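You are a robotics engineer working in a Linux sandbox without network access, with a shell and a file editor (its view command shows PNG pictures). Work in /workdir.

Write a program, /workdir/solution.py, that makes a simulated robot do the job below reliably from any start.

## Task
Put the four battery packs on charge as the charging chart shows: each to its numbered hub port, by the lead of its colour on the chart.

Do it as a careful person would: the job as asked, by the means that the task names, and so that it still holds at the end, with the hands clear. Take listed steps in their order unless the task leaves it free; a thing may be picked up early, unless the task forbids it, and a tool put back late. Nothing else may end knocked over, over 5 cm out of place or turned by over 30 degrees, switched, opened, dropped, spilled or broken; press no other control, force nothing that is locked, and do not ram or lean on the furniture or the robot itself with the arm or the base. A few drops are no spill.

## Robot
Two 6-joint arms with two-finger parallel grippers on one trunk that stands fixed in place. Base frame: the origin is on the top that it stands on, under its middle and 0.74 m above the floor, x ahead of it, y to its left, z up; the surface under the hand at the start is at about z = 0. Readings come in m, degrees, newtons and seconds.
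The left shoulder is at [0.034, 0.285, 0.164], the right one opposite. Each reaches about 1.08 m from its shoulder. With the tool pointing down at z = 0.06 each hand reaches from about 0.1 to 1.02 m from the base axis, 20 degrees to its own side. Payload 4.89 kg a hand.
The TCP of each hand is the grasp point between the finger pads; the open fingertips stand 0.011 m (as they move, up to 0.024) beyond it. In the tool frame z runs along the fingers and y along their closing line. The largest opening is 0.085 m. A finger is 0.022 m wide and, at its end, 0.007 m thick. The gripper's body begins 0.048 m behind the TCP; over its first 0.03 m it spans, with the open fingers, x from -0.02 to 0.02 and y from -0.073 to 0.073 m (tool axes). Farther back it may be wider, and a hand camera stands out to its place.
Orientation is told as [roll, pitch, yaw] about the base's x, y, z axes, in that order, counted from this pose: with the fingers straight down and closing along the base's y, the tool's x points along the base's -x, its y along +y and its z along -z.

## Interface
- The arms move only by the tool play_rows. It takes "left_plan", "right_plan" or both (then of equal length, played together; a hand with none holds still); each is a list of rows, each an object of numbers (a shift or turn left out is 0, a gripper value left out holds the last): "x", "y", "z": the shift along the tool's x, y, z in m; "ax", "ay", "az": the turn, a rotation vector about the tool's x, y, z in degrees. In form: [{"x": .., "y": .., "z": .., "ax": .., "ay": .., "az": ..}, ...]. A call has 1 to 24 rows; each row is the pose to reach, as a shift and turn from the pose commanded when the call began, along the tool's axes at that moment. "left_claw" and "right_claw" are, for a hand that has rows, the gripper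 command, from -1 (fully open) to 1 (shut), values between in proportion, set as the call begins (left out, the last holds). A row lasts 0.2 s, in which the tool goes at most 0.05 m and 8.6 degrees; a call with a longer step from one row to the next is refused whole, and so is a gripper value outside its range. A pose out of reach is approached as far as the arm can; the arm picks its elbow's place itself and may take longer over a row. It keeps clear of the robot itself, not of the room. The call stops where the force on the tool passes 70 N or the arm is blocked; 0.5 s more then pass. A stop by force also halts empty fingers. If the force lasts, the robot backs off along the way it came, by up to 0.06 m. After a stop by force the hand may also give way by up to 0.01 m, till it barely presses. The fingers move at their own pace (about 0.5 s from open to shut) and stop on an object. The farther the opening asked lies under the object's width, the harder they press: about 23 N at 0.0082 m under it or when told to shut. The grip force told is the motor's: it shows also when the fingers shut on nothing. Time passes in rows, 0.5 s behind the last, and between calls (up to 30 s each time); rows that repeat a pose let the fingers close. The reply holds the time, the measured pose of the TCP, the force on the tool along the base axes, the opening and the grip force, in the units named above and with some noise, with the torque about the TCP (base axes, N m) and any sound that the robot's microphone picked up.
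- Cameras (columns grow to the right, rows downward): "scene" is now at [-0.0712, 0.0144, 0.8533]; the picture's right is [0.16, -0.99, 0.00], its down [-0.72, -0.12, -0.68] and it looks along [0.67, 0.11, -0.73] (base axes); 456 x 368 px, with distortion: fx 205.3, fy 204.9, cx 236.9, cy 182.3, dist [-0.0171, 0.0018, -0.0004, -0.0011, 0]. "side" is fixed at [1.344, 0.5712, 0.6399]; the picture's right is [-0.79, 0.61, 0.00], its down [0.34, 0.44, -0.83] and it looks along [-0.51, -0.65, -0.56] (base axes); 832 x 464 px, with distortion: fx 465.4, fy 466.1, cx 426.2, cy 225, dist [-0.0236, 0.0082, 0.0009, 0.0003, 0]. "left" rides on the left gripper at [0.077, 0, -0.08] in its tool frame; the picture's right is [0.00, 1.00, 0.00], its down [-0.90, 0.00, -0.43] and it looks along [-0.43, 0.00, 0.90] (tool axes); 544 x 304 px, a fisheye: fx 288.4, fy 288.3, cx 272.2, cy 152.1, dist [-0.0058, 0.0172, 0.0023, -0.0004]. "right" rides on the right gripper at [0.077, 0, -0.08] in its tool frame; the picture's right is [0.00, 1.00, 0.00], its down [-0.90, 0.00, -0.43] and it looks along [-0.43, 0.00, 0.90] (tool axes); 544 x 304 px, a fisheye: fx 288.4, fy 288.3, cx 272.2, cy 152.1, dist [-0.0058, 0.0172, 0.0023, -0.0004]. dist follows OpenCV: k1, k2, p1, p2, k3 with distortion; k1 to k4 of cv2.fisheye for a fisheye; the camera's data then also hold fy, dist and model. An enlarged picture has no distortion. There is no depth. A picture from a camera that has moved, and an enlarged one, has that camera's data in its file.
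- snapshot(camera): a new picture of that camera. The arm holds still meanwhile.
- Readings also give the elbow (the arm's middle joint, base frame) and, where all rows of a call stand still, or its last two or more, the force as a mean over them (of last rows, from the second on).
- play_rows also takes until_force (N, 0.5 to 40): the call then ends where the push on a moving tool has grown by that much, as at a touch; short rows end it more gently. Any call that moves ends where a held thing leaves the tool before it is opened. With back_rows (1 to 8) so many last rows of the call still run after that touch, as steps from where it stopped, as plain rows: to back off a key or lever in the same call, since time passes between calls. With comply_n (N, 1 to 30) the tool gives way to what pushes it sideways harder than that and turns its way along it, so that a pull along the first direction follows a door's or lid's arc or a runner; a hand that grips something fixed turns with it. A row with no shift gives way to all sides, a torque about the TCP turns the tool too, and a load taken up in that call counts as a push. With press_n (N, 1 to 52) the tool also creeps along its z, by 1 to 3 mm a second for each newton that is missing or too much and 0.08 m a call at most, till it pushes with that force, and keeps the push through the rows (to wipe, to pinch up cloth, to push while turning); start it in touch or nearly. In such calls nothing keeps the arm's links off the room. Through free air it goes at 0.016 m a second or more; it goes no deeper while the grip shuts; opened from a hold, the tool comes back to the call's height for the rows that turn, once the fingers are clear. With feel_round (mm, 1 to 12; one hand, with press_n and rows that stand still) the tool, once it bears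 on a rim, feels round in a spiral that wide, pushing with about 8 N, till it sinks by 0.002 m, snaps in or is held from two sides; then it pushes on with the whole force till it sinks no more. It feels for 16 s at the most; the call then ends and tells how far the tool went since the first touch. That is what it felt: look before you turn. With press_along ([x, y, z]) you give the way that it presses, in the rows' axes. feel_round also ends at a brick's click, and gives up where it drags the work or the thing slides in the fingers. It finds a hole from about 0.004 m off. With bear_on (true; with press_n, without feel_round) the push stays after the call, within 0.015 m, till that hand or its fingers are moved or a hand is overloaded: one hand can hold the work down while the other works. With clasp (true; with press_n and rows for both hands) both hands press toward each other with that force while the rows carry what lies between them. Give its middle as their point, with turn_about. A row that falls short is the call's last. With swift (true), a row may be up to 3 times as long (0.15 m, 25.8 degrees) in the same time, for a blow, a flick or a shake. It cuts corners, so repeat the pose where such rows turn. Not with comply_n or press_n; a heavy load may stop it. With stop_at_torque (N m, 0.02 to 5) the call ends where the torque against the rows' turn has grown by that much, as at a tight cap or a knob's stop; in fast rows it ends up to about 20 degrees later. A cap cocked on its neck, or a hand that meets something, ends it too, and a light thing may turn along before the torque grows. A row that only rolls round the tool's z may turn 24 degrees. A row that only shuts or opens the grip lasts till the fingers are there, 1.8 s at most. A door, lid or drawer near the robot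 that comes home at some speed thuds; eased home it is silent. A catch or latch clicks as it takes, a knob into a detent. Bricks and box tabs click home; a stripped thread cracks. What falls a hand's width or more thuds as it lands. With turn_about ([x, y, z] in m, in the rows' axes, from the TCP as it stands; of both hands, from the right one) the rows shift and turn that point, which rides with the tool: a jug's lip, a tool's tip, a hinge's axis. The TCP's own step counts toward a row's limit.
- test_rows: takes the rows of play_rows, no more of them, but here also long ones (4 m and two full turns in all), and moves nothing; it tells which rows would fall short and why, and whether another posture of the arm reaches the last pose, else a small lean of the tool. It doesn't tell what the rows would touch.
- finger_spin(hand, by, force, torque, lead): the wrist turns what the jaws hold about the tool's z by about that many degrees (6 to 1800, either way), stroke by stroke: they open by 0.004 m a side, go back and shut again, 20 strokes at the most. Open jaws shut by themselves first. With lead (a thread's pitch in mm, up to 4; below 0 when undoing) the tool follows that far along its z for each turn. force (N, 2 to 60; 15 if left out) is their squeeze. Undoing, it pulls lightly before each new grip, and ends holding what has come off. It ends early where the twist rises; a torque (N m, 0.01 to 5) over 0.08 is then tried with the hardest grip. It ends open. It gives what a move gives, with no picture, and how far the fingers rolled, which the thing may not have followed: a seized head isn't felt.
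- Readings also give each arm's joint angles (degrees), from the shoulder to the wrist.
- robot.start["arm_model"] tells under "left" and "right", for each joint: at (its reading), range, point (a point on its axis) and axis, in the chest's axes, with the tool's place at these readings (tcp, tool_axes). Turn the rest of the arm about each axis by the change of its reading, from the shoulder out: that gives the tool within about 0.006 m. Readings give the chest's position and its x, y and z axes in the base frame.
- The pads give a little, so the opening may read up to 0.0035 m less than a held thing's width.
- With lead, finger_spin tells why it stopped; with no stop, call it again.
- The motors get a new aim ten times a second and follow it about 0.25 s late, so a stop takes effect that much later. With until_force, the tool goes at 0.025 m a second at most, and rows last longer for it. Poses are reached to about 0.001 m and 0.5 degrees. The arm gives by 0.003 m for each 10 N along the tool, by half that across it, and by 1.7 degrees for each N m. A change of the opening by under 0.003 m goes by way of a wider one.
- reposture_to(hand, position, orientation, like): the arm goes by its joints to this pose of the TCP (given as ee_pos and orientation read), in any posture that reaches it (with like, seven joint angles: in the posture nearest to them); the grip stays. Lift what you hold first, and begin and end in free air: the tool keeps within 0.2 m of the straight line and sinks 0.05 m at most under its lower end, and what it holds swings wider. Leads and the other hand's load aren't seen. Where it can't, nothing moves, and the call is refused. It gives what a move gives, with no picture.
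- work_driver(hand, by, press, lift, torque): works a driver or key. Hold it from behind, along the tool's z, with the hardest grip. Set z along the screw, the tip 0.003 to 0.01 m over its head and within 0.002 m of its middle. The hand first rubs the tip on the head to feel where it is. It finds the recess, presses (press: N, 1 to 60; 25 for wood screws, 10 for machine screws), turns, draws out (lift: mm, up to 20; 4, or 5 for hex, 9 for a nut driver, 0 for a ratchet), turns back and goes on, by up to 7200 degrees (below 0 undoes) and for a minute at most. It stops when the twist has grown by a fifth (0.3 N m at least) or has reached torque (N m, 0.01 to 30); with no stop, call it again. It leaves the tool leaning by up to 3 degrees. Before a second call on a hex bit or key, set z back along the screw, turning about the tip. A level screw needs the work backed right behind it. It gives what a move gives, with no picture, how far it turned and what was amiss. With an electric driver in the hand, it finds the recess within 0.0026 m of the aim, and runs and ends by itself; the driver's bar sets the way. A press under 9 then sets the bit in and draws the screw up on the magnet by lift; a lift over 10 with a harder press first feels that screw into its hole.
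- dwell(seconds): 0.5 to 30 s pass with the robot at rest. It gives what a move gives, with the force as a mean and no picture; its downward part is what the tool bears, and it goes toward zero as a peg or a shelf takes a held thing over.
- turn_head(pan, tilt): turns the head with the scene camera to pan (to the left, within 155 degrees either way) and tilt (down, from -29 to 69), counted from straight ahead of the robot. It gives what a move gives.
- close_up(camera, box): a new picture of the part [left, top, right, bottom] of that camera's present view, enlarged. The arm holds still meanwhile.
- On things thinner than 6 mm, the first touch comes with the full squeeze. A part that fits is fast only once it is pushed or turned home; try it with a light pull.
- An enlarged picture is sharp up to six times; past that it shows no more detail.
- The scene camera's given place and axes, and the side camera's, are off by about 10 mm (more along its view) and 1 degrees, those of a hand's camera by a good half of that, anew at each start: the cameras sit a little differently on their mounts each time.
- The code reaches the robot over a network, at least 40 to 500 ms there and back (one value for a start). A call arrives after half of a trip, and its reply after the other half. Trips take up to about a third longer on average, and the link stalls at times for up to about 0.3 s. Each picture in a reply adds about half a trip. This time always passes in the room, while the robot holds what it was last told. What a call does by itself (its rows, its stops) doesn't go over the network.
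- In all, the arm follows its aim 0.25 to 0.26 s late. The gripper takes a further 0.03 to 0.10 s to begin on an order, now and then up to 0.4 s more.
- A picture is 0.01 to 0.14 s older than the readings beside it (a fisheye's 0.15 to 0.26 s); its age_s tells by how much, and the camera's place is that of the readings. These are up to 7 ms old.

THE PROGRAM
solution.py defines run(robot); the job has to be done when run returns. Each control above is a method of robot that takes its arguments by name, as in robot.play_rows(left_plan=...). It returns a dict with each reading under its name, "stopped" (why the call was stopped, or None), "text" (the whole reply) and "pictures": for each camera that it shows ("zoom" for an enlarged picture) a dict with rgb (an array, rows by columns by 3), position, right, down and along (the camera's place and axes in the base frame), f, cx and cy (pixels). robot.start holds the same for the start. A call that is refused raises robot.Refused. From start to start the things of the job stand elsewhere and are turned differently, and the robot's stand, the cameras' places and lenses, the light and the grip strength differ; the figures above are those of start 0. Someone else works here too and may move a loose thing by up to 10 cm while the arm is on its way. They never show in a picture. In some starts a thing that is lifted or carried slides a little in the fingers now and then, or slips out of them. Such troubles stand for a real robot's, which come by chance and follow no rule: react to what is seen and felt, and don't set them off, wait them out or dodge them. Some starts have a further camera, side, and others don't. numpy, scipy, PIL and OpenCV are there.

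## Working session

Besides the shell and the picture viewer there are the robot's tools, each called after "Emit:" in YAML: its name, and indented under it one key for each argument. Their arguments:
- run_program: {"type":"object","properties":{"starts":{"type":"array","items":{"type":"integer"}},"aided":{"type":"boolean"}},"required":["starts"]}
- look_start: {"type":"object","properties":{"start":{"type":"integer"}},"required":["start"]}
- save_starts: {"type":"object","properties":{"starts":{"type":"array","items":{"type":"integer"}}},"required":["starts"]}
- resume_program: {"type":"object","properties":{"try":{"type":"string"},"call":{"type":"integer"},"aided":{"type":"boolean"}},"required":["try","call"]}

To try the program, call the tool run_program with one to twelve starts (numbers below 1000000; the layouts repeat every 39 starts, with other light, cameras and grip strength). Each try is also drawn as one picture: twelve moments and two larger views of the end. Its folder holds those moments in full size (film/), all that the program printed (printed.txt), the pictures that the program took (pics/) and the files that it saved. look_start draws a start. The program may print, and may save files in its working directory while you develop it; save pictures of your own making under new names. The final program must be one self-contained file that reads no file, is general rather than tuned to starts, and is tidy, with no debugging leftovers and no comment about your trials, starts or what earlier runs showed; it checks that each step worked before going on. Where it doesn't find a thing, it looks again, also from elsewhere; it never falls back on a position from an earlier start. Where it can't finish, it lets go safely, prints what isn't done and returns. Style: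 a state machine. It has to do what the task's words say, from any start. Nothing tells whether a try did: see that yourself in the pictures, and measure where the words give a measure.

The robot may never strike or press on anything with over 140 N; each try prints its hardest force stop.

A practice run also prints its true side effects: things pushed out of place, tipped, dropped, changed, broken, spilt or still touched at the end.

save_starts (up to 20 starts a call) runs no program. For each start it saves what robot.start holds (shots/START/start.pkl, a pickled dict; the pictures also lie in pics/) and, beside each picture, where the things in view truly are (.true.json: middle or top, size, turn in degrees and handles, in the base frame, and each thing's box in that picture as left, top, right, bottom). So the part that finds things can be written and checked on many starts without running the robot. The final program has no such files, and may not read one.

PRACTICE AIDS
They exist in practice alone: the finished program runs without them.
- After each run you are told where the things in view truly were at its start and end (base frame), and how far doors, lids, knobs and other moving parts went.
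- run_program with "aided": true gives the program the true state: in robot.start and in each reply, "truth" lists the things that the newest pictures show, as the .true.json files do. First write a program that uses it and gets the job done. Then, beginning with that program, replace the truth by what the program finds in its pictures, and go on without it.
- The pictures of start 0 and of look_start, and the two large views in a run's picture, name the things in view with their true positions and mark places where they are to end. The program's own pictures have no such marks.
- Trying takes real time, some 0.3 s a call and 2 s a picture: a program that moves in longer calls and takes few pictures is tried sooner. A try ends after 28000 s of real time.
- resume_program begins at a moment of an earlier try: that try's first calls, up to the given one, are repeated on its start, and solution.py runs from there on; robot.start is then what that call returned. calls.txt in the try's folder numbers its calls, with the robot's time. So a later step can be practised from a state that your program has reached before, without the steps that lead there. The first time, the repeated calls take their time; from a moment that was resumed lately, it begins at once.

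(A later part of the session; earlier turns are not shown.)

```bash
cd /workdir && cat src/a_base.py
```

```text
"""Puts the battery packs on charge as the charging chart shows.

Lengths are in metres and angles in degrees, in the robot's base frame. The table is z = 0.
"""
from collections import Counter
from dataclasses import dataclass, replace
from functools import cache, cached_property
from itertools import combinations, islice

import cv2
import numpy as np
from scipy.ndimage import uniform_filter1d
from scipy.optimize import least_squares, minimize
from scipy.sparse import coo_matrix
from scipy.sparse.csgraph import dijkstra
from scipy.spatial.transform import Rotation

X, Y, Z = np.eye(3)
FINGERS_DOWN = np.diag([-1.0, 1.0, -1.0])


class Trouble(Exception):
    """A step did not work out."""


# ---------------------------------------------------------------- geometry

def turn(axes, angles):
    return Rotation.from_euler(axes, angles, degrees=True).as_matrix()


def turn_between(before, after):
    """The rotation vector from one set of axes to another, in the first."""
    return Rotation.from_matrix(before.T @ after).as_rotvec(degrees=True)


def heading(yaw):
    return np.array([np.cos(np.radians(yaw)), np.sin(np.radians(yaw)), 0.0])


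def tool_axes(yaw=0.0, tilt=0.0):
    """Fingers down and closing across the heading, their tips leaning along it by tilt."""
    return turn("z", yaw) @ turn("y", -tilt) @ FINGERS_DOWN


def tool_yaw(axes):
    return np.degrees(np.arctan2(-axes[0, 1], axes[1, 1]))


def wrap(angle):
    return (angle + 180.0) % 360.0 - 180.0


def at_height(point, z):
    return np.array([point[0], point[1], z])


def distance(a, b):
    return np.linalg.norm(a - b, axis=-1)


def segment_distance(points, a, b):
    share = np.clip((points - a) @ (b - a) / max((b - a) @ (b - a), 1e-12), 0.0, 1.0)
    return distance(points, a + share[..., None] * (b - a))


def grid(centre, rows, columns, step, down=X, right=Y):
    """The points of a flat patch, rows by columns in size, as the pixels of a picture."""
    a, b = ((np.arange(n) - (n - 1) / 2) * step for n in (round(rows / step), round(columns / step)))
    return centre + a[:, None, None] * down + b[None, :, None] * right


# ---------------------------------------------------------------- cameras

CAMERA_PLACE = np.array([0.077, 0.0, -0.08])
CAMERA_AXES = turn("y", -25.5) @ np.array([Y, -X, Z]).T


@dataclass
class View:
    """The pictures of a hand camera from one pose of the tool, with the correction of the camera's mount."""
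    pictures: list
    tcp: np.ndarray
    axes: np.ndarray
    mount: np.ndarray

    def camera(self):
        axes = self.axes @ CAMERA_AXES
        place = self.tcp + self.axes @ CAMERA_PLACE + axes @ self.mount[:3]
        return place, axes @ Rotation.from_rotvec(self.mount[3:]).as_matrix()

    def project(self, points, lens):
        place, axes = self.camera()
        x, y, z = np.moveaxis((points - place) @ axes, -1, 0)
        if lens.get("model") == "fisheye":
            radius = np.maximum(np.hypot(x, y), 1e-9)
            angle = np.arctan2(radius, z)
            scale = angle * np.polyval([*lens["dist"][::-1], 1.0], angle ** 2) / radius
        else:
            scale = 1.0 / np.maximum(z, 1e-3)
        return np.stack([x * scale * lens["f"] + lens["cx"],
                         y * scale * lens.get("fy", lens["f"]) + lens["cy"]], axis=-1).astype(np.float32)

    def sample(self, points):
        """The colours seen at a grid of points; black outside the pictures."""
        return np.max([cv2.remap(picture["rgb"].astype(np.float32), self.project(points, picture), None,
                                 cv2.INTER_LINEAR) for picture in self.pictures], axis=0)

    def shows(self, points):
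        return bool(self.sample(points.reshape(1, -1, 3)).max(axis=-1).all())

    def slide_to_height(self, points, z):
        """The points at height z that lie on the same lines of sight."""
        place = self.camera()[0]
        return place + (points - place) * ((z - place[2]) / (points[..., 2] - place[2]))[..., None]


# ---------------------------------------------------------------- arms

ROW_SHIFT, ROW_TURN, MOST_ROWS = 0.04, 8.0, 20
WIDE_OPEN = 0.085
JOINTS = [0, 1, 3, 4, 5, 6]
SHOULDER_RADIUS, UPPER_ARM_RADIUS, ELBOW_RADIUS, FOREARM_RADIUS = 0.082, 0.052, 0.084, 0.042


class Link:
    """The robot, with its newest readings."""

    def __init__(self, robot):
        self.robot = robot
        self.readings = robot.start

    def call(self, control, **arguments):
        try:
            reply = getattr(self.robot, control)(**arguments)
        except self.robot.Refused as refusal:
            raise Trouble(f"{control} was refused: {refusal}") from refusal
        if "left_ee_pos" in reply:
            self.readings = reply
        return reply


class Arm:
    def __init__(self, link, name):
        self.link, self.name = link, name
        self.side = 1 if name == "left" else -1
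        self.mount = np.zeros(6)
        start = link.robot.start
        model, chest = start["arm_model"][name], np.array(start["chest position"])
        self.lens = start["pictures"][name]
        self.rest = np.radians(model["at"])[JOINTS]
        self.limits = np.radians(model["range"])[JOINTS]
        self.pivots = np.array(model["point"])[JOINTS] + chest
        self.hinges = np.array(model["axis"])[JOINTS]
        self.hinges /= np.linalg.norm(self.hinges, axis=1, keepdims=True)
        self.rest_tcp, self.rest_axes = model["tcp"] + chest, np.array(model["tool_axes"]).T

    def reading(self, what):
        return np.array(self.link.readings[f"{self.name}_{what}"])

    @property
    def tcp(self):
        return self.reading("ee_pos")

    @property
    def axes(self):
        return turn("xyz", self.reading("orientation")) @ FINGERS_DOWN

    @property
    def gap(self):
        return float(self.reading("finger_gap"))

    def forward(self, angles):
        """The tool's place and axes, and each joint's pivot and hinge, at these joint angles."""
        rotation, shift, pivots, hinges = np.eye(3), np.zeros(3), [], []
        steps = Rotation.from_rotvec(self.hinges * (angles - self.rest)[:, None]).as_matrix()
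        for pivot, hinge, step in zip(self.pivots, self.hinges, steps):
            pivots.append(rotation @ pivot + shift)
            hinges.append(rotation @ hinge)
            shift = shift + rotation @ (pivot - step @ pivot)
            rotation = rotation @ step
        return rotation @ self.rest_tcp + shift, rotation @ self.rest_axes, np.array(pivots), np.array(hinges)

    def clearance(self, tcp, axes, obstacles):
        """The room between the arm's links and the obstacle points; far below zero if out of reach."""
        angles = self.rest.copy()
        angles[-1] += self.side * np.radians(tool_yaw(axes) - tool_yaw(self.rest_axes))
        for _ in range(25):
            place, rotation, pivots, hinges = self.forward(angles)
            error = np.r_[tcp - place, 0.3 * Rotation.from_matrix(axes @ rotation.T).as_rotvec()]
            if np.linalg.norm(error) < 3e-4:
                break
            jacobian = np.vstack([np.cross(hinges, place - pivots).T, 0.3 * hinges.T])
            step = jacobian.T @ np.linalg.solve(jacobian @ jacobian.T + 1e-4 * np.eye(6), error)
            angles = np.clip(angles + step * min(1.0, 0.3 / np.abs(step).max()), *self.limits.T)
        else:
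            return -1.0
        shoulder, elbow, wrist = pivots[1:4]
        upper_end = elbow + hinges[1] * ((shoulder - elbow) @ hinges[1])
        links = [(shoulder, shoulder, SHOULDER_RADIUS), (shoulder, upper_end, UPPER_ARM_RADIUS),
                 (upper_end, elbow, ELBOW_RADIUS), (elbow, wrist, FOREARM_RADIUS)]
        return min(segment_distance(obstacles, a, b).min() - radius for a, b, radius in links)

    def play(self, rows, **options):
        plan = [dict(zip(("x", "y", "z", "ax", "ay", "az"), map(float, row))) for row in rows]
        return self.link.call("play_rows", **{f"{self.name}_plan": plan}, **options)

    def move(self, tcp, axes=None, pace=ROW_SHIFT):
        """Goes straight to a pose, by pace a row. The wrist turns by way of yaw 0, clear of its stops."""
        axes = self.axes if axes is None else axes
        count = MOST_ROWS + 1
        while count > MOST_ROWS:
            begin, shift = self.axes, self.axes.T @ (tcp - self.tcp)
            swing = tool_yaw(axes) - tool_yaw(begin)
            lean = turn_between(turn("z", swing) @ begin, axes)
            count = int(max(np.linalg.norm(shift) / pace, (abs(swing) + np.linalg.norm(lean)) / ROW_TURN)) + 1
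            rows = []
            for share in np.arange(1, min(count, MOST_ROWS) + 1) / count:
                leant = begin @ Rotation.from_rotvec(lean * share, degrees=True).as_matrix()
                rows.append(np.r_[shift * share, turn_between(begin, turn("z", swing * share) @ leant)])
            reply = self.play(rows)
            if reply["stopped"] or "leant" in reply["text"]:
                raise Trouble(reply["stopped"] or f"the {self.name} arm met something")
        if distance(self.tcp, tcp) > 0.008 or np.linalg.norm(turn_between(self.axes, axes)) > 4:
            raise Trouble(f"the {self.name} hand fell short of its aim")

    def settle(self, tcp, axes, within=0.0006):
        """Goes to a pose and corrects it while it is measurably off."""
        for _ in range(4):
            self.move(tcp, axes, pace=0.02)
            if distance(self.tcp, tcp) < within:
                return

    def push(self, shift, force, pace=0.002):
        """Goes by shift till the push has grown by force, and stops pressing there; gives the reply."""
        goal, count = self.tcp + shift, min(int(np.linalg.norm(shift) / pace) + 1, MOST_ROWS)
        reply = self.play([self.axes.T @ shift * (i + 1) / count for i in range(count)], until_force=force)
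        if not reply["stopped"] and distance(self.tcp, goal) > 0.002:
            self.play([self.axes.T @ (self.tcp - goal)])
        return reply

    def grip(self, gap):
        claw = float(np.clip(1.0 - 2.0 * gap / WIDE_OPEN, -1.0, 1.0))
        self.play([np.zeros(3)], **{f"{self.name}_claw": claw})

    def halves(self):
        """The boxes of the left and the right part of the camera's picture."""
        height, width = self.lens["rgb"].shape[:2]
        return [[0, 0, height, height], [width - height, 0, width, height]]

    def box(self, point, span):
        """The box of the camera's picture that shows span around the point."""
        view, size = View([], self.tcp, self.axes, self.mount), np.array(self.lens["rgb"].shape[1::-1])
        side = min(round(span * self.lens["f"] / distance(point, view.camera()[0])), size.min())
        corner = np.clip(np.round(view.project(point, self.lens) - side / 2), 0, size - side)
        return [int(value) for value in (*corner, *(corner + side))]

    def look(self, *boxes):
        """The view of the hand's camera once it is at rest: whole, or enlarged in these boxes."""
        self.link.call("dwell", seconds=0.5)
        pictures = [self.link.call("close_up", camera=self.name, box=box)["pictures"]["zoom"] for box in boxes]
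        pictures = pictures or [self.link.call("snapshot", camera=self.name)["pictures"][self.name]]
        return View(pictures, self.tcp, self.axes, self.mount)
```

```bash
cd /workdir && cat src/f_job.py
```

```text
# ---------------------------------------------------------------- grips

PAD_REACH = 0.022         # from the TCP to the axis of a plug held by the fingertips
FINGER_WIDTH, FINGER_THICKNESS, FINGER_PLAY = 0.022, 0.007, 0.005
APPROACH = 0.028          # how far above a grip the hand arrives and leaves
INSERT_TILTS, FETCH_TILTS, MOST_YAW = (10, 5, 0), (0, 10, 20, 28), 135
CLEAR = 8.0               # square millimetres of cord under the fingers that count as none


@dataclass(frozen=True)
class Grip:
    """Where and how the fingers take a lead: raised off the table, and then drawn back by draw before the lift."""
    point: np.ndarray
    yaw: float
    tilt: float
    width: float
    raised: float = 0.001
    draw: float = 0.0

    @property
    def axes(self):
        return tool_axes(self.yaw, self.tilt)

    @property
    def touch(self):
        """The height of the TCP with the fingertips on the table."""
        return 0.0238 * np.cos(np.radians(self.tilt)) + FINGER_WIDTH / 2 * np.sin(np.radians(self.tilt))

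    @property
    def tcp(self):
        tcp = self.point - PAD_REACH * self.axes[:, 2]
        return at_height(tcp, max(tcp[2], self.touch))


def holds(patch, plug, face):
    """The ways to take hold of a lying plug, each with the clutter that the fingers meet there; the best first."""
    length, width, _ = plug.kind.body
    foreign = patch.shown(*(colour for colour in COLOURS if colour != plug.colour))
    others = foreign | patch.shown(plug.colour) & ~patch.near(patch.outline(plug), 0.002)
    others |= patch.points[..., 0] < face + 0.003
    along, across = patch.local(plug.middle, plug.yaw)
    nose = -length / 2 - plug.kind.tip[0]

    def rated(point, yaw, width, drawback):
        ahead, aside = np.abs(patch.local(point, yaw))
        zone = (ahead < FINGER_WIDTH / 2 + 0.002) & (aside < width / 2 + FINGER_PLAY + FINGER_THICKNESS + 0.001)
        between = aside < width / 2 + 0.0025
        clutter = patch.area(zone & others & ~between) + 3 * patch.area(zone & foreign & between)
        cover = others & (np.abs(across) < plug.kind.body[1] / 2 + 0.004) & (along > nose)
        cover &= along < min((point - plug.middle) @ heading(plug.yaw), length / 2)
        draw = along[cover].max() - nose + 0.006 if patch.area(cover) > CLEAR else 0.0
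        raised = 0.0 if width == CORD_WIDTH else 0.001 if clutter < CLEAR else CORD_WIDTH
        return max(clutter, CLEAR) + drawback, Grip(point, yaw, 0.0, width, raised, draw)

    found = [rated(plug.behind(back), plug.yaw, width, drawback)
             for back, drawback in ((plug.kind.hold, 0), (-0.003, 3), (0.015, 5), (-0.012, 8))]
    found += [rated(at_height(point, CORD_WIDTH / 2), yaw, CORD_WIDTH, 40 + 400 * distance(point, plug.middle))
              for point, yaw in patch.follow_cord(plug, 0.048) if distance(point, plug.middle) > 0.028]
    return sorted(found, key=lambda entry: entry[0])


def sits_well(plug, seat, most_out, most_skew):
    return (plug.middle - seat.middle) @ heading(seat.yaw) < most_out and abs(wrap(plug.yaw - seat.yaw)) < most_skew


# ---------------------------------------------------------------- the job

MARGIN = 0.008            # between an arm and a stand
CARRY_HEIGHT, HOVER_HEIGHT = 0.05, 0.115
SEATING_FORCE = 16
AIMS = ((0, 0), (0, 0.002), (0, -0.002), (0.002, 0), (-0.002, 0))
FETCH_COST, STUCK_COST = 3.0, 8.0
MOST_TRIES, PATIENCE = 7, 8


class Job:
    """A state machine: each state is a method that gives the next state."""

    def __init__(self, robot):
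        self.link = Link(robot)
        self.arm, self.other = Arm(self.link, "right"), Arm(self.link, "left")
        self.leaflet = self.leaflet_home = self.chart = None
        self.labels, self.facing, self.plan, self.seats = {}, 0.0, {}, {}
        self.leads, self.rivals, self.twist, self.planner = {}, (), 0, None
        self.latched, self.tries = set(), Counter()
        self.plug = self.goal = self.grip = self.offset = None
        self.fallback, self.patience, self.idle_swaps = self.look_for_leaflet, PATIENCE, 0

    def run(self):
        state = self.look_for_leaflet
        while state:
            try:
                state = state()
            except Trouble as trouble:
                print(f"{state.__name__}: {trouble}")
                self.patience -= 1
                state = self.recover if self.patience > -PATIENCE else None
        self.report()

    # ------------------------------------------------------------ places and reach

    @property
    def hub(self):
        return hub_middle(self.labels)

    @property
    def face(self):
        """The x of the hub's face."""
        return self.hub[0] + DIGIT_SETBACK

    def leaflet_aside(self, arm):
        """Where the leaflet is out of this arm's way."""
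        if self.leaflet:
            x = (self.leaflet_home or self.leaflet).top[0] + 0.045
            return Stand(np.array([x, -0.085 * arm.side, STAND_TOP]), 180.0)

    def obstacles(self, leaflet):
        return np.vstack([-Z, *(stand.points for stand in (leaflet, self.chart) if stand)])

    def reaches(self, arm, grip):
        """Whether the arm has room at the grip and above it, once the leaflet is out of its way."""
        obstacles = self.obstacles(self.leaflet_aside(arm))
        return all(arm.clearance(grip.tcp + up * Z, grip.axes, obstacles) > MARGIN for up in (APPROACH, 0.0))

    def direct_grip(self, arm, plug):
        """A grip by which this arm can take the plug and put it in, or None."""
        seat = self.seats[plug.key]
        for tilt in INSERT_TILTS if abs(plug.yaw) < MOST_YAW else ():
            grip = Grip(plug.behind(plug.kind.hold), plug.yaw, tilt, plug.kind.body[1])
            entry = replace(grip, point=seat.behind(plug.kind.hold + 0.02), yaw=seat.yaw)
            if self.reaches(arm, entry) and self.reaches(arm, grip):
                return grip

    def fetching_grip(self, arm, hold):
        """The hold, turned and tilted so that this arm reaches it; or None."""
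        grips = (replace(hold, yaw=yaw, tilt=tilt) for yaw in (wrap(hold.yaw), wrap(hold.yaw + 180))
                 if abs(yaw) < MOST_YAW for tilt in FETCH_TILTS)
        return next((grip for grip in grips if self.reaches(arm, grip)), None)

    def any_grip(self, arm, plug):
        if plug.lying and self.tries[plug.key] < MOST_TRIES:
            return self.fetching_grip(arm, Grip(plug.middle, plug.yaw, 0.0, plug.kind.body[1]))

    def effort(self, plug):
        """The arms that can get on with this plug, each with what it costs; under None if neither can."""
        arms = (self.arm, self.other) if self.tries[plug.key] < MOST_TRIES else ()
        return ({arm: 0.0 for arm in arms if self.direct_grip(arm, plug)}
                or {arm: FETCH_COST for arm in arms if self.any_grip(arm, plug)} or {None: STUCK_COST})

    def has_room(self, tcp, axes, margin=MARGIN):
        return self.arm.clearance(tcp, axes, self.obstacles(self.leaflet)) > margin

    def go(self, tcp, axes, pace=ROW_SHIFT):
        if not self.has_room(tcp, axes, MARGIN / 2):
            raise Trouble(f"the {self.arm.name} arm has no room at {np.round(tcp, 2)}")
        self.arm.move(tcp, axes, pace)

    def views(self, poses, boxes=list):
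        """The views from those poses, given as (tcp, yaw, tilt), at which the arm has room."""
        for tcp, yaw, tilt in poses:
            if self.has_room(np.array(tcp), tool_axes(yaw, tilt)):
                self.arm.move(np.array(tcp), tool_axes(yaw, tilt))
                yield self.arm.look(*boxes())

    def park(self, arm):
        if arm.tcp[2] < 0.2:
            arm.move(at_height(arm.tcp, 0.2))
        if arm.tcp[0] < 0.65 and arm.tcp[2] < 0.39:
            arm.move(at_height(arm.tcp, 0.4))
        arm.move(np.array([0.56, 0.27 * arm.side, 0.4]), tool_axes())

    def swap_arms(self):
        self.park(self.arm)
        self.arm, self.other = self.other, self.arm

    # ------------------------------------------------------------ the survey

    def find_leaflet_again(self):
        x, y = self.leaflet.top[:2] if self.leaflet else (0.24, -0.03)
        views = self.views(((x + 0.015, y + aside * self.arm.side, 0.47), 0, -20) for aside in (0.02, 0.09, -0.05))
        found = next(filter(None, map(find_leaflet, views)), None)
        if self.leaflet and not found:
            raise Trouble("the leaflet was not found again")
        self.leaflet = found

    def look_for_leaflet(self):
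        """The leaflet stands between the shoulders, where a far reach would bring an upper arm down on it."""
        for arm in (self.other, self.arm):
            self.park(arm)
            arm.grip(WIDE_OPEN)
        self.find_leaflet_again()
        return self.survey

    def survey(self):
        """Finds the hub and the packs, and by their labels calibrates this hand's camera."""
        self.fallback = self.survey
        arm, side, vary = self.arm, self.arm.side, 0.004 * (PATIENCE - self.patience)
        middle = self.hub[1] if self.labels else 0.0
        self.park(arm)
        for view in self.views(((x + vary, middle + aside * side, 0.28), 0, 0)
                               for x in (0.62, 0.70) for aside in (0.1, -0.04, 0.24)):
            hub = find_hub(view)
            if hub is not None:
                break
        else:
            raise Trouble("the hub was not found")
        poses = [((hub[0] + ahead - vary, hub[1] + (aside + vary) * side, z), yaw * side, tilt)
                 for ahead, aside, z, yaw, tilt in (
                     (-0.05, 0.04, 0.16, 0, 10), (-0.01, 0.10, 0.16, 0, -15), (0.0, 0.02, 0.17, -80, 0),
                     (0.0, 0.08, 0.17, -160, 0), (-0.03, 0.22, 0.15, 0, 0), (0.0, 0.16, 0.17, 80, 0))]
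        views = [view, *self.views(poses)]
        arm.move(arm.tcp + 0.05 * Z, tool_axes())
        labels, self.facing = calibrate(views, hub)
        arm.mount = view.mount
        self.labels.update({name: place for name, place in labels.items()
                            if name not in self.labels or (place[1] - hub[1]) * side > 0})
        return self.assign_sockets if self.plan else self.read_plan

    def read_plan(self):
        guess = Stand(at_height(self.hub - 0.3 * X, STAND_TOP), 0.0)
        x, y = self.hub[:2]
        for view in self.views(((x + ahead, y + aside, 0.28), 0, tilt) for ahead, aside, tilt in (
                (-0.13, -0.02, -35), (-0.14, 0.04, -30), (-0.12, -0.10, -38), (-0.16, -0.02, -30))):
            reading = read_chart(view, guess)
            if reading:
                self.chart, self.plan = reading
                print("chart:", ", ".join(f"pack {letter} by the {colour} lead to port {digit}"
                                          for colour, (letter, digit) in self.plan.items()))
                self.swap_arms()
                return self.survey
        raise Trouble("the chart could not be read")

    def assign_sockets(self):
        """Gives each plug its seat: the large one in the hub's port, the small one in the pack."""
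        self.swap_arms()
        if any(letter not in self.labels for letter, _ in self.plan.values()):
            raise Trouble("not all packs of the chart were found")
        for colour, (letter, digit) in self.plan.items():
            for kind, label, setback in ((LARGE, digit, DIGIT_SETBACK), (SMALL, letter, LETTER_SETBACK)):
                middle = self.labels[label] + heading(self.facing) * (setback + kind.body[0] / 2 + 0.0005)
                self.seats[colour, kind] = Plug(colour, kind, at_height(middle, SOCKET_HEIGHT), self.facing, home=True)
        spans = {colour: sorted(self.seats[colour, kind].middle[1] for kind in KINDS) for colour in self.plan}
        gaps = {(a, b): max(spans[a][0] - spans[b][1], spans[b][0] - spans[a][1]) for a, b in combinations(spans, 2)}
        self.rivals = max(gaps, key=gaps.get) if max(gaps.values()) > 0 else ()
        self.patience = PATIENCE
        return self.make_room

    # ------------------------------------------------------------ the leaflet

    def slide_leaflet(self, goal):
        """Slides the leaflet by its top edge till it is seen at the goal."""
        arm = self.arm

        def pose(stand, depth):
            axes = turn("z", stand.yaw - 180) @ turn("y", STAND_LEAN) @ tool_axes(-90 * arm.side)
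            return stand.top + depth * axes[:, 2], axes

        for _ in range(4):
            if distance(self.leaflet.top, goal.top) < 0.012 and abs(wrap(self.leaflet.yaw - goal.yaw)) < 5:
                return
            arm.move(*pose(self.leaflet, -0.09))
            arm.move(*pose(self.leaflet, -0.04))
            if not arm.push(0.052 * arm.axes[:, 2], 4, pace=0.005)["stopped"]:
                for gap in (0.025, 0.012, 0.0):
                    arm.grip(gap)
            if 0.001 < arm.gap < 0.01:
                self.leaflet_home = self.leaflet_home or self.leaflet
                rear, front = sorted((self.leaflet, goal), key=lambda stand: stand.top[0])
                for stand in (Stand(np.array([front.top[0], rear.top[1], STAND_TOP]), goal.yaw), goal):
                    arm.move(*pose(stand, 0.012), pace=0.012)
                    self.leaflet = stand
            arm.grip(WIDE_OPEN)
            arm.move(arm.tcp - 0.1 * arm.axes[:, 2])
            self.find_leaflet_again()
        raise Trouble("the leaflet did not slide to its place")

    def make_room(self):
        self.fallback = self.make_room
        if self.leaflet:
            self.park(self.arm)
            self.arm.grip(WIDE_OPEN)
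            self.find_leaflet_again()
            self.slide_leaflet(self.leaflet_aside(self.arm))
            self.park(self.arm)
        return self.overview

    # ------------------------------------------------------------ choosing the next move

    def socketed(self, view, colour):
        """The plugs of this colour that the view shows in their sockets."""
        plugs = []
        for seat in (self.seats[colour, kind] for kind in KINDS):
            plug = find_in_socket(view, seat, 0.0005) if self.tries[seat.key] else None
            if plug:
                home = seat.key in self.latched and (sits_well(plug, seat, 0.004, 8) or self.tries[seat.key] > 3)
                plugs.append(seat if home else plug)
        return plugs

    def overview(self):
        """Looks over the table: what is home, and how the leads lie. One beyond the view is taken as last seen."""
        self.fallback = self.overview
        arm, wanted = self.arm, set(self.leads if self.leads and not self.idle_swaps else self.plan)
        arm.grip(WIDE_OPEN)
        poses = (((self.face + 0.08, self.hub[1] + aside * arm.side, z), yaw * arm.side, tilt)
                 for aside, z, yaw, tilt in ((0.12, 0.26, 0, 5), (0.04, 0.27, -17, 8), (0.26, 0.22, 0, 5),
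                                             (0.08, 0.2, 0, 5)))
        for view in self.views(poses, arm.halves):
            patch = Patch(view, np.array([self.face + 0.19, self.hub[1], LYING_HEIGHT]), 0.38, 1.1, 0.001)
            for colour in sorted(wanted):
                known = self.leads.get(colour)
                beyond = known and not view.shows(np.array([plug.middle + 0.025 * aside * Y for plug in known.plugs
                                                            for aside in (-1, 1)]))
                lead = known if beyond else find_lead(patch, colour, self.socketed(view, colour))
                if lead:
                    self.leads[colour] = lead
                    self.latched -= {plug.key for plug in lead.plugs if plug.lying}
                    wanted.remove(colour)
            if not wanted:
                break
        return self.check_crossings

    def check_crossings(self):
        """Sees which of the two rival leads is on top wherever they cross."""
        rivals = [self.leads[colour] for colour in self.rivals if colour in self.leads]
        self.twist = 0
        if len(rivals) == 2 and any(plug.lying for lead in rivals for plug in lead.plugs):
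            for point, sign in rivals[0].crossings(rivals[1]):
                poses = (((self.face + 0.08, point[1] + aside * self.arm.side, 0.2), 0, 10)
                         for aside in (0.0, 0.05, 0.14, 0.2))
                views = islice(self.views(poses, lambda: [self.arm.box(point, 0.08)]), 2)
                self.twist += sign * next(filter(None, (uppermost(view, point, *self.rivals) for view in views)), 0)
        return self.choose

    def best_shift(self, plug, grip):
        """Where best to lay a plug so held, its tip toward the sockets: the cost of the job then, and the plug laid."""
        leads = tuple(self.leads.values())
        others = [lead for lead in leads if lead.colour != plug.colour]
        turning = np.clip(grip.yaw + self.facing - plug.yaw, -100, 100) - grip.yaw
        hold = turn("z", turning) @ (grip.point - plug.middle)
        y = plug.middle[1] + np.clip(self.seats[plug.key].middle[1] - plug.middle[1], -0.03, 0.03)
        places = [replace(plug, middle=place, yaw=wrap(plug.yaw + turning))
                  for place in grid(np.array([self.face + 0.095, y, LYING_HEIGHT]), 0.12, 0.27, 0.03).reshape(-1, 3)]
        places.sort(key=lambda laid: crowding(others, laid) + distance(laid.middle, plug.middle))
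        places = (laid for laid in places
                  if self.reaches(self.arm, replace(grip, point=laid.middle + hold, yaw=grip.yaw + turning)))
        return min(((self.planner.shift_cost(leads, self.twist, self.arm, plug, laid), laid)
                    for laid in islice(places, 20)), key=lambda entry: entry[0], default=(np.inf, None))

    def choose(self):
        """Picks the plug to put in next, or one to lay elsewhere first, or leaves the turn to the other arm."""
        leads = tuple(self.leads.values())
        self.planner = Planner(self.seats, self.rivals, self.effort)
        courses = [course for course in self.planner.courses(leads, self.twist, self.arm) if course.steps[0].arm]
        if self.idle_swaps:
            courses = [course for course in courses if course.steps[0].arm is self.arm] or courses
        if courses:
            course = min(courses, key=lambda course: course.cost)
            cost, step = course.cost, course.steps[0]
            self.plug, self.goal = step.plug if step.arm is self.arm else None, self.seats[step.plug.key]
            hard = {step.plug.key for step in course.steps if step.hardship > SHIFT_COST}
            hard |= {(colour, kind) for colour in self.rivals for kind in KINDS if abs(course.twist) > 1}
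            for plug in (plug for lead in leads for plug in lead.plugs if plug.key in hard):
                grip = self.any_grip(self.arm, plug)
                shifted, laid = self.best_shift(plug, grip) if grip else (np.inf, None)
                if shifted + 0.5 * self.tries[plug.key] < cost:
                    cost, self.plug, self.goal = shifted, plug, laid
            if self.plug:
                self.idle_swaps = 0
                self.tries[self.plug.key] += 1
                return self.inspect if self.plug.lying else self.inspect_socket
        self.idle_swaps += 1
        if self.idle_swaps > 3 or not courses and (len(self.latched) == len(self.seats) or self.idle_swaps > 1):
            return self.tidy_up
        self.fallback = self.make_room
        self.swap_arms()
        return self.make_room

    def close_views(self, plug):
        poses = (((max(plug.middle[0] - back, self.face + 0.07), plug.middle[1], z), 0, tilt) for back, z, tilt in (
            (0.01, HOVER_HEIGHT, 0), (0.03, HOVER_HEIGHT, 10), (0.06, 0.1, 20), (0.09, 0.1, 25)))
        return islice(self.views(poses, lambda: [self.arm.box(plug.behind(0.02), 0.17)]), 2)

    def inspect(self):
        """Looks closely at the chosen plug, and picks a grip with room for the fingers."""
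        seen = self.plug
        for view in self.close_views(seen):
            patch = Patch(view, seen.behind(0.02), 0.17, 0.17, 0.0005)
            fits = [fit_plug(view, seen.colour, spot, 0.00025) for spot in patch.lumps(seen.colour)
                    if distance(spot, seen.middle) < 0.025]
            plug = max(fits, key=lambda fit: fit.match, default=None)
            if plug and plug.match > 0.6:
                break
        else:
            raise Trouble(f"the {seen} is not where it was seen")
        if plug.kind is not seen.kind and (plug.match < 0.85 or plug.key in self.latched):
            plug = fit_plug(view, seen.colour, plug.middle, 0.00025, (seen.kind,))
        self.plug, choices = plug, holds(patch, plug, self.face)
        direct = self.goal.home and plug.match > 0.75 and choices[0][0] == CLEAR and self.direct_grip(self.arm, plug)
        if direct:
            self.grip, self.goal = replace(direct, draw=choices[0][1].draw), self.seats[plug.key]
            return self.grasp
        grips = list(filter(None, (self.fetching_grip(self.arm, hold) for _, hold in choices)))
        if not grips:
            raise Trouble(f"the {plug} is out of reach")
        self.grip = grips[(PATIENCE - self.patience) % len(grips)]
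        self.goal = self.best_shift(plug, self.grip)[1]
        if self.goal is None:
            raise Trouble(f"there is no place to lay the {plug}")
        return self.grasp

    def inspect_socket(self):
        """Looks closely at a plug that seems askew or half out; if so, it is to be pulled and put in anew."""
        seat = self.goal
        self.plug = next(filter(None, (find_in_socket(view, seat, 0.00025) for view in self.close_views(seat))), None)
        if self.plug is None:
            raise Trouble(f"the {seat} is not in its socket")
        if seat.key in self.latched and sits_well(self.plug, seat, 0.002, 5):
            self.tries[seat.key] += 1
            return self.overview
        self.grip = self.direct_grip(self.arm, self.plug)
        if self.grip is None:
            raise Trouble(f"the {seat} is out of reach")
        return self.grasp

    # ------------------------------------------------------------ moving a plug

    def check_held(self):
        if abs(self.arm.gap - self.grip.width) > 0.002 or self.arm.reading("finger_force") < 5:
            raise Trouble(f"the fingers do not hold the {self.plug} (gap {1000 * self.arm.gap:.1f} mm)")

    def holding(self, middle, yaw):
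        """The tool's pose that gives the held plug this middle and yaw."""
        yaw = wrap(yaw + self.grip.yaw - self.plug.yaw)
        return middle - turn("z", yaw) @ self.offset, tool_axes(yaw, self.grip.tilt)

    def grasp(self):
        arm, grip, plug = self.arm, self.grip, self.plug
        arm.grip(grip.width + 2 * FINGER_PLAY)
        self.go(grip.tcp + APPROACH * Z, grip.axes, pace=0.025)
        arm.settle(grip.tcp + 0.015 * Z, grip.axes, 0.001)
        arm.push(-(0.02 if plug.lying else 0.015) * Z, 3)
        if arm.tcp[2] > grip.tcp[2] + 0.006:
            raise Trouble(f"the fingers came down on something at the {plug}")
        if plug.lying and grip.raised:
            arm.move(at_height(arm.tcp, max(arm.tcp[2] + 0.001, grip.touch + grip.raised)))
        arm.grip(0.0)
        self.check_held()
        self.offset = (plug.middle - arm.tcp) @ turn("z", grip.yaw)
        if grip.width > CORD_WIDTH:
            self.offset[1] = 0.0
        return self.lift if plug.lying else self.pull_out

    def pull_out(self):
        self.latched.discard(self.plug.key)
        self.arm.move(self.arm.tcp + heading(self.facing) * (self.plug.kind.tip[0] + 0.015), pace=0.004)
        self.check_held()
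        return self.insert

    def lift(self):
        """Draws the plug out from under any cord, and raises it clear of the plugs that are home."""
        arm, drawn = self.arm, self.arm.tcp + heading(self.plug.yaw) * self.grip.draw + 0.001 * Z
        if self.grip.draw and drawn[0] > self.face + 0.03 and self.has_room(drawn + APPROACH * Z, arm.axes):
            arm.move(drawn, pace=0.008)
        arm.move(arm.tcp + 0.02 * Z, pace=0.012)
        x = max(arm.tcp[0] - 0.04, self.face + 0.045)
        arm.move(np.array([x, arm.tcp[1], CARRY_HEIGHT - self.offset[2]]), pace=0.015)
        self.check_held()
        return self.carry

    def carry(self):
        """Carries the plug to just before its socket, or to where it is to be laid."""
        goal = self.goal
        place = goal.behind(goal.kind.tip[0] + 0.012) if goal.home else goal.middle
        self.go(*self.holding(at_height(place, CARRY_HEIGHT if goal.home else 0.04), goal.yaw), pace=0.02)
        self.check_held()
        return self.insert if goal.home else self.lay_down

    def insert(self):
        """Pushes the plug home till it snaps in, trying a little to each side if it won't."""
        arm, seat, out = self.arm, self.goal, heading(self.facing)
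        gap = seat.kind.tip[0] + 0.005
        for aside, up in AIMS:
            arm.settle(*self.holding(seat.behind(gap) + aside * Y + up * Z, self.facing))
            if "snap" in arm.push(-out * (gap + 0.006), SEATING_FORCE)["text"]:
                self.latched.add(seat.key)
                self.patience = PATIENCE
                return self.release
            arm.move(arm.tcp + out * gap, pace=0.005)
            self.check_held()
        raise Trouble(f"the {seat} did not go in")

    def lay_down(self):
        self.arm.push((self.grip.touch - 0.004 - self.arm.tcp[2]) * Z, 3, pace=0.003)
        return self.release

    def release(self):
        self.leads[self.goal.colour] = self.leads[self.goal.colour].moved(self.goal)
        self.withdraw()
        return self.overview

    def withdraw(self):
        """Lets go, and opens wide as soon as the fingertips are above the other plugs."""
        arm, self.offset = self.arm, None
        arm.grip(arm.gap + 0.008)
        if arm.push(0.016 * Z, 6, pace=0.004)["stopped"]:
            raise Trouble("the fingers caught on something")
        arm.grip(WIDE_OPEN)
        arm.move(arm.tcp + 0.015 * Z)
        arm.move(np.array([min(arm.tcp[0], self.face + 0.08), arm.tcp[1], max(arm.tcp[2], HOVER_HEIGHT)]))

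    # ------------------------------------------------------------ trouble, and the end

    def recover(self):
        """Lays down what is held, gets clear, and takes the job up again while there is hope."""
        arm, holding, self.offset = self.arm, self.offset is not None, None
        if holding and arm.gap > 0.002:
            arm.push(max(self.face + 0.06 - arm.tcp[0], 0.001) * X, 20)
            self.lay_down()
        if arm.tcp[2] < HOVER_HEIGHT - 0.005:
            self.withdraw()
        elif self.leaflet and distance(arm.tcp, self.leaflet.top) < 0.1:
            arm.grip(WIDE_OPEN)
            arm.move(arm.tcp - 0.1 * arm.axes[:, 2])
        return self.fallback if self.patience > 0 else self.tidy_up

    def tidy_up(self):
        self.fallback = self.tidy_up
        self.park(self.arm)
        self.arm.grip(WIDE_OPEN)
        if self.leaflet_home:
            self.find_leaflet_again()
            self.slide_leaflet(self.leaflet_home)
            self.park(self.arm)

    def report(self):
        undone = [f"the {kind.name} {colour} plug is not in {socket}" for colour, (letter, digit) in self.plan.items()
                  for kind, socket in ((LARGE, f"port {digit}"), (SMALL, f"pack {letter}"))
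                  if (colour, kind) not in self.latched]
        if not self.plan:
            undone.append("no pack is on charge, since the station or its chart was not made out")
        if self.leaflet_home and distance(self.leaflet.top, self.leaflet_home.top) > 0.03:
            undone.append("the leaflet is not back in its place")
        print("\n".join(f"not done: {what}" for what in undone) or "all packs are on charge as the chart shows")


def run(robot):
    Job(robot).run()
```

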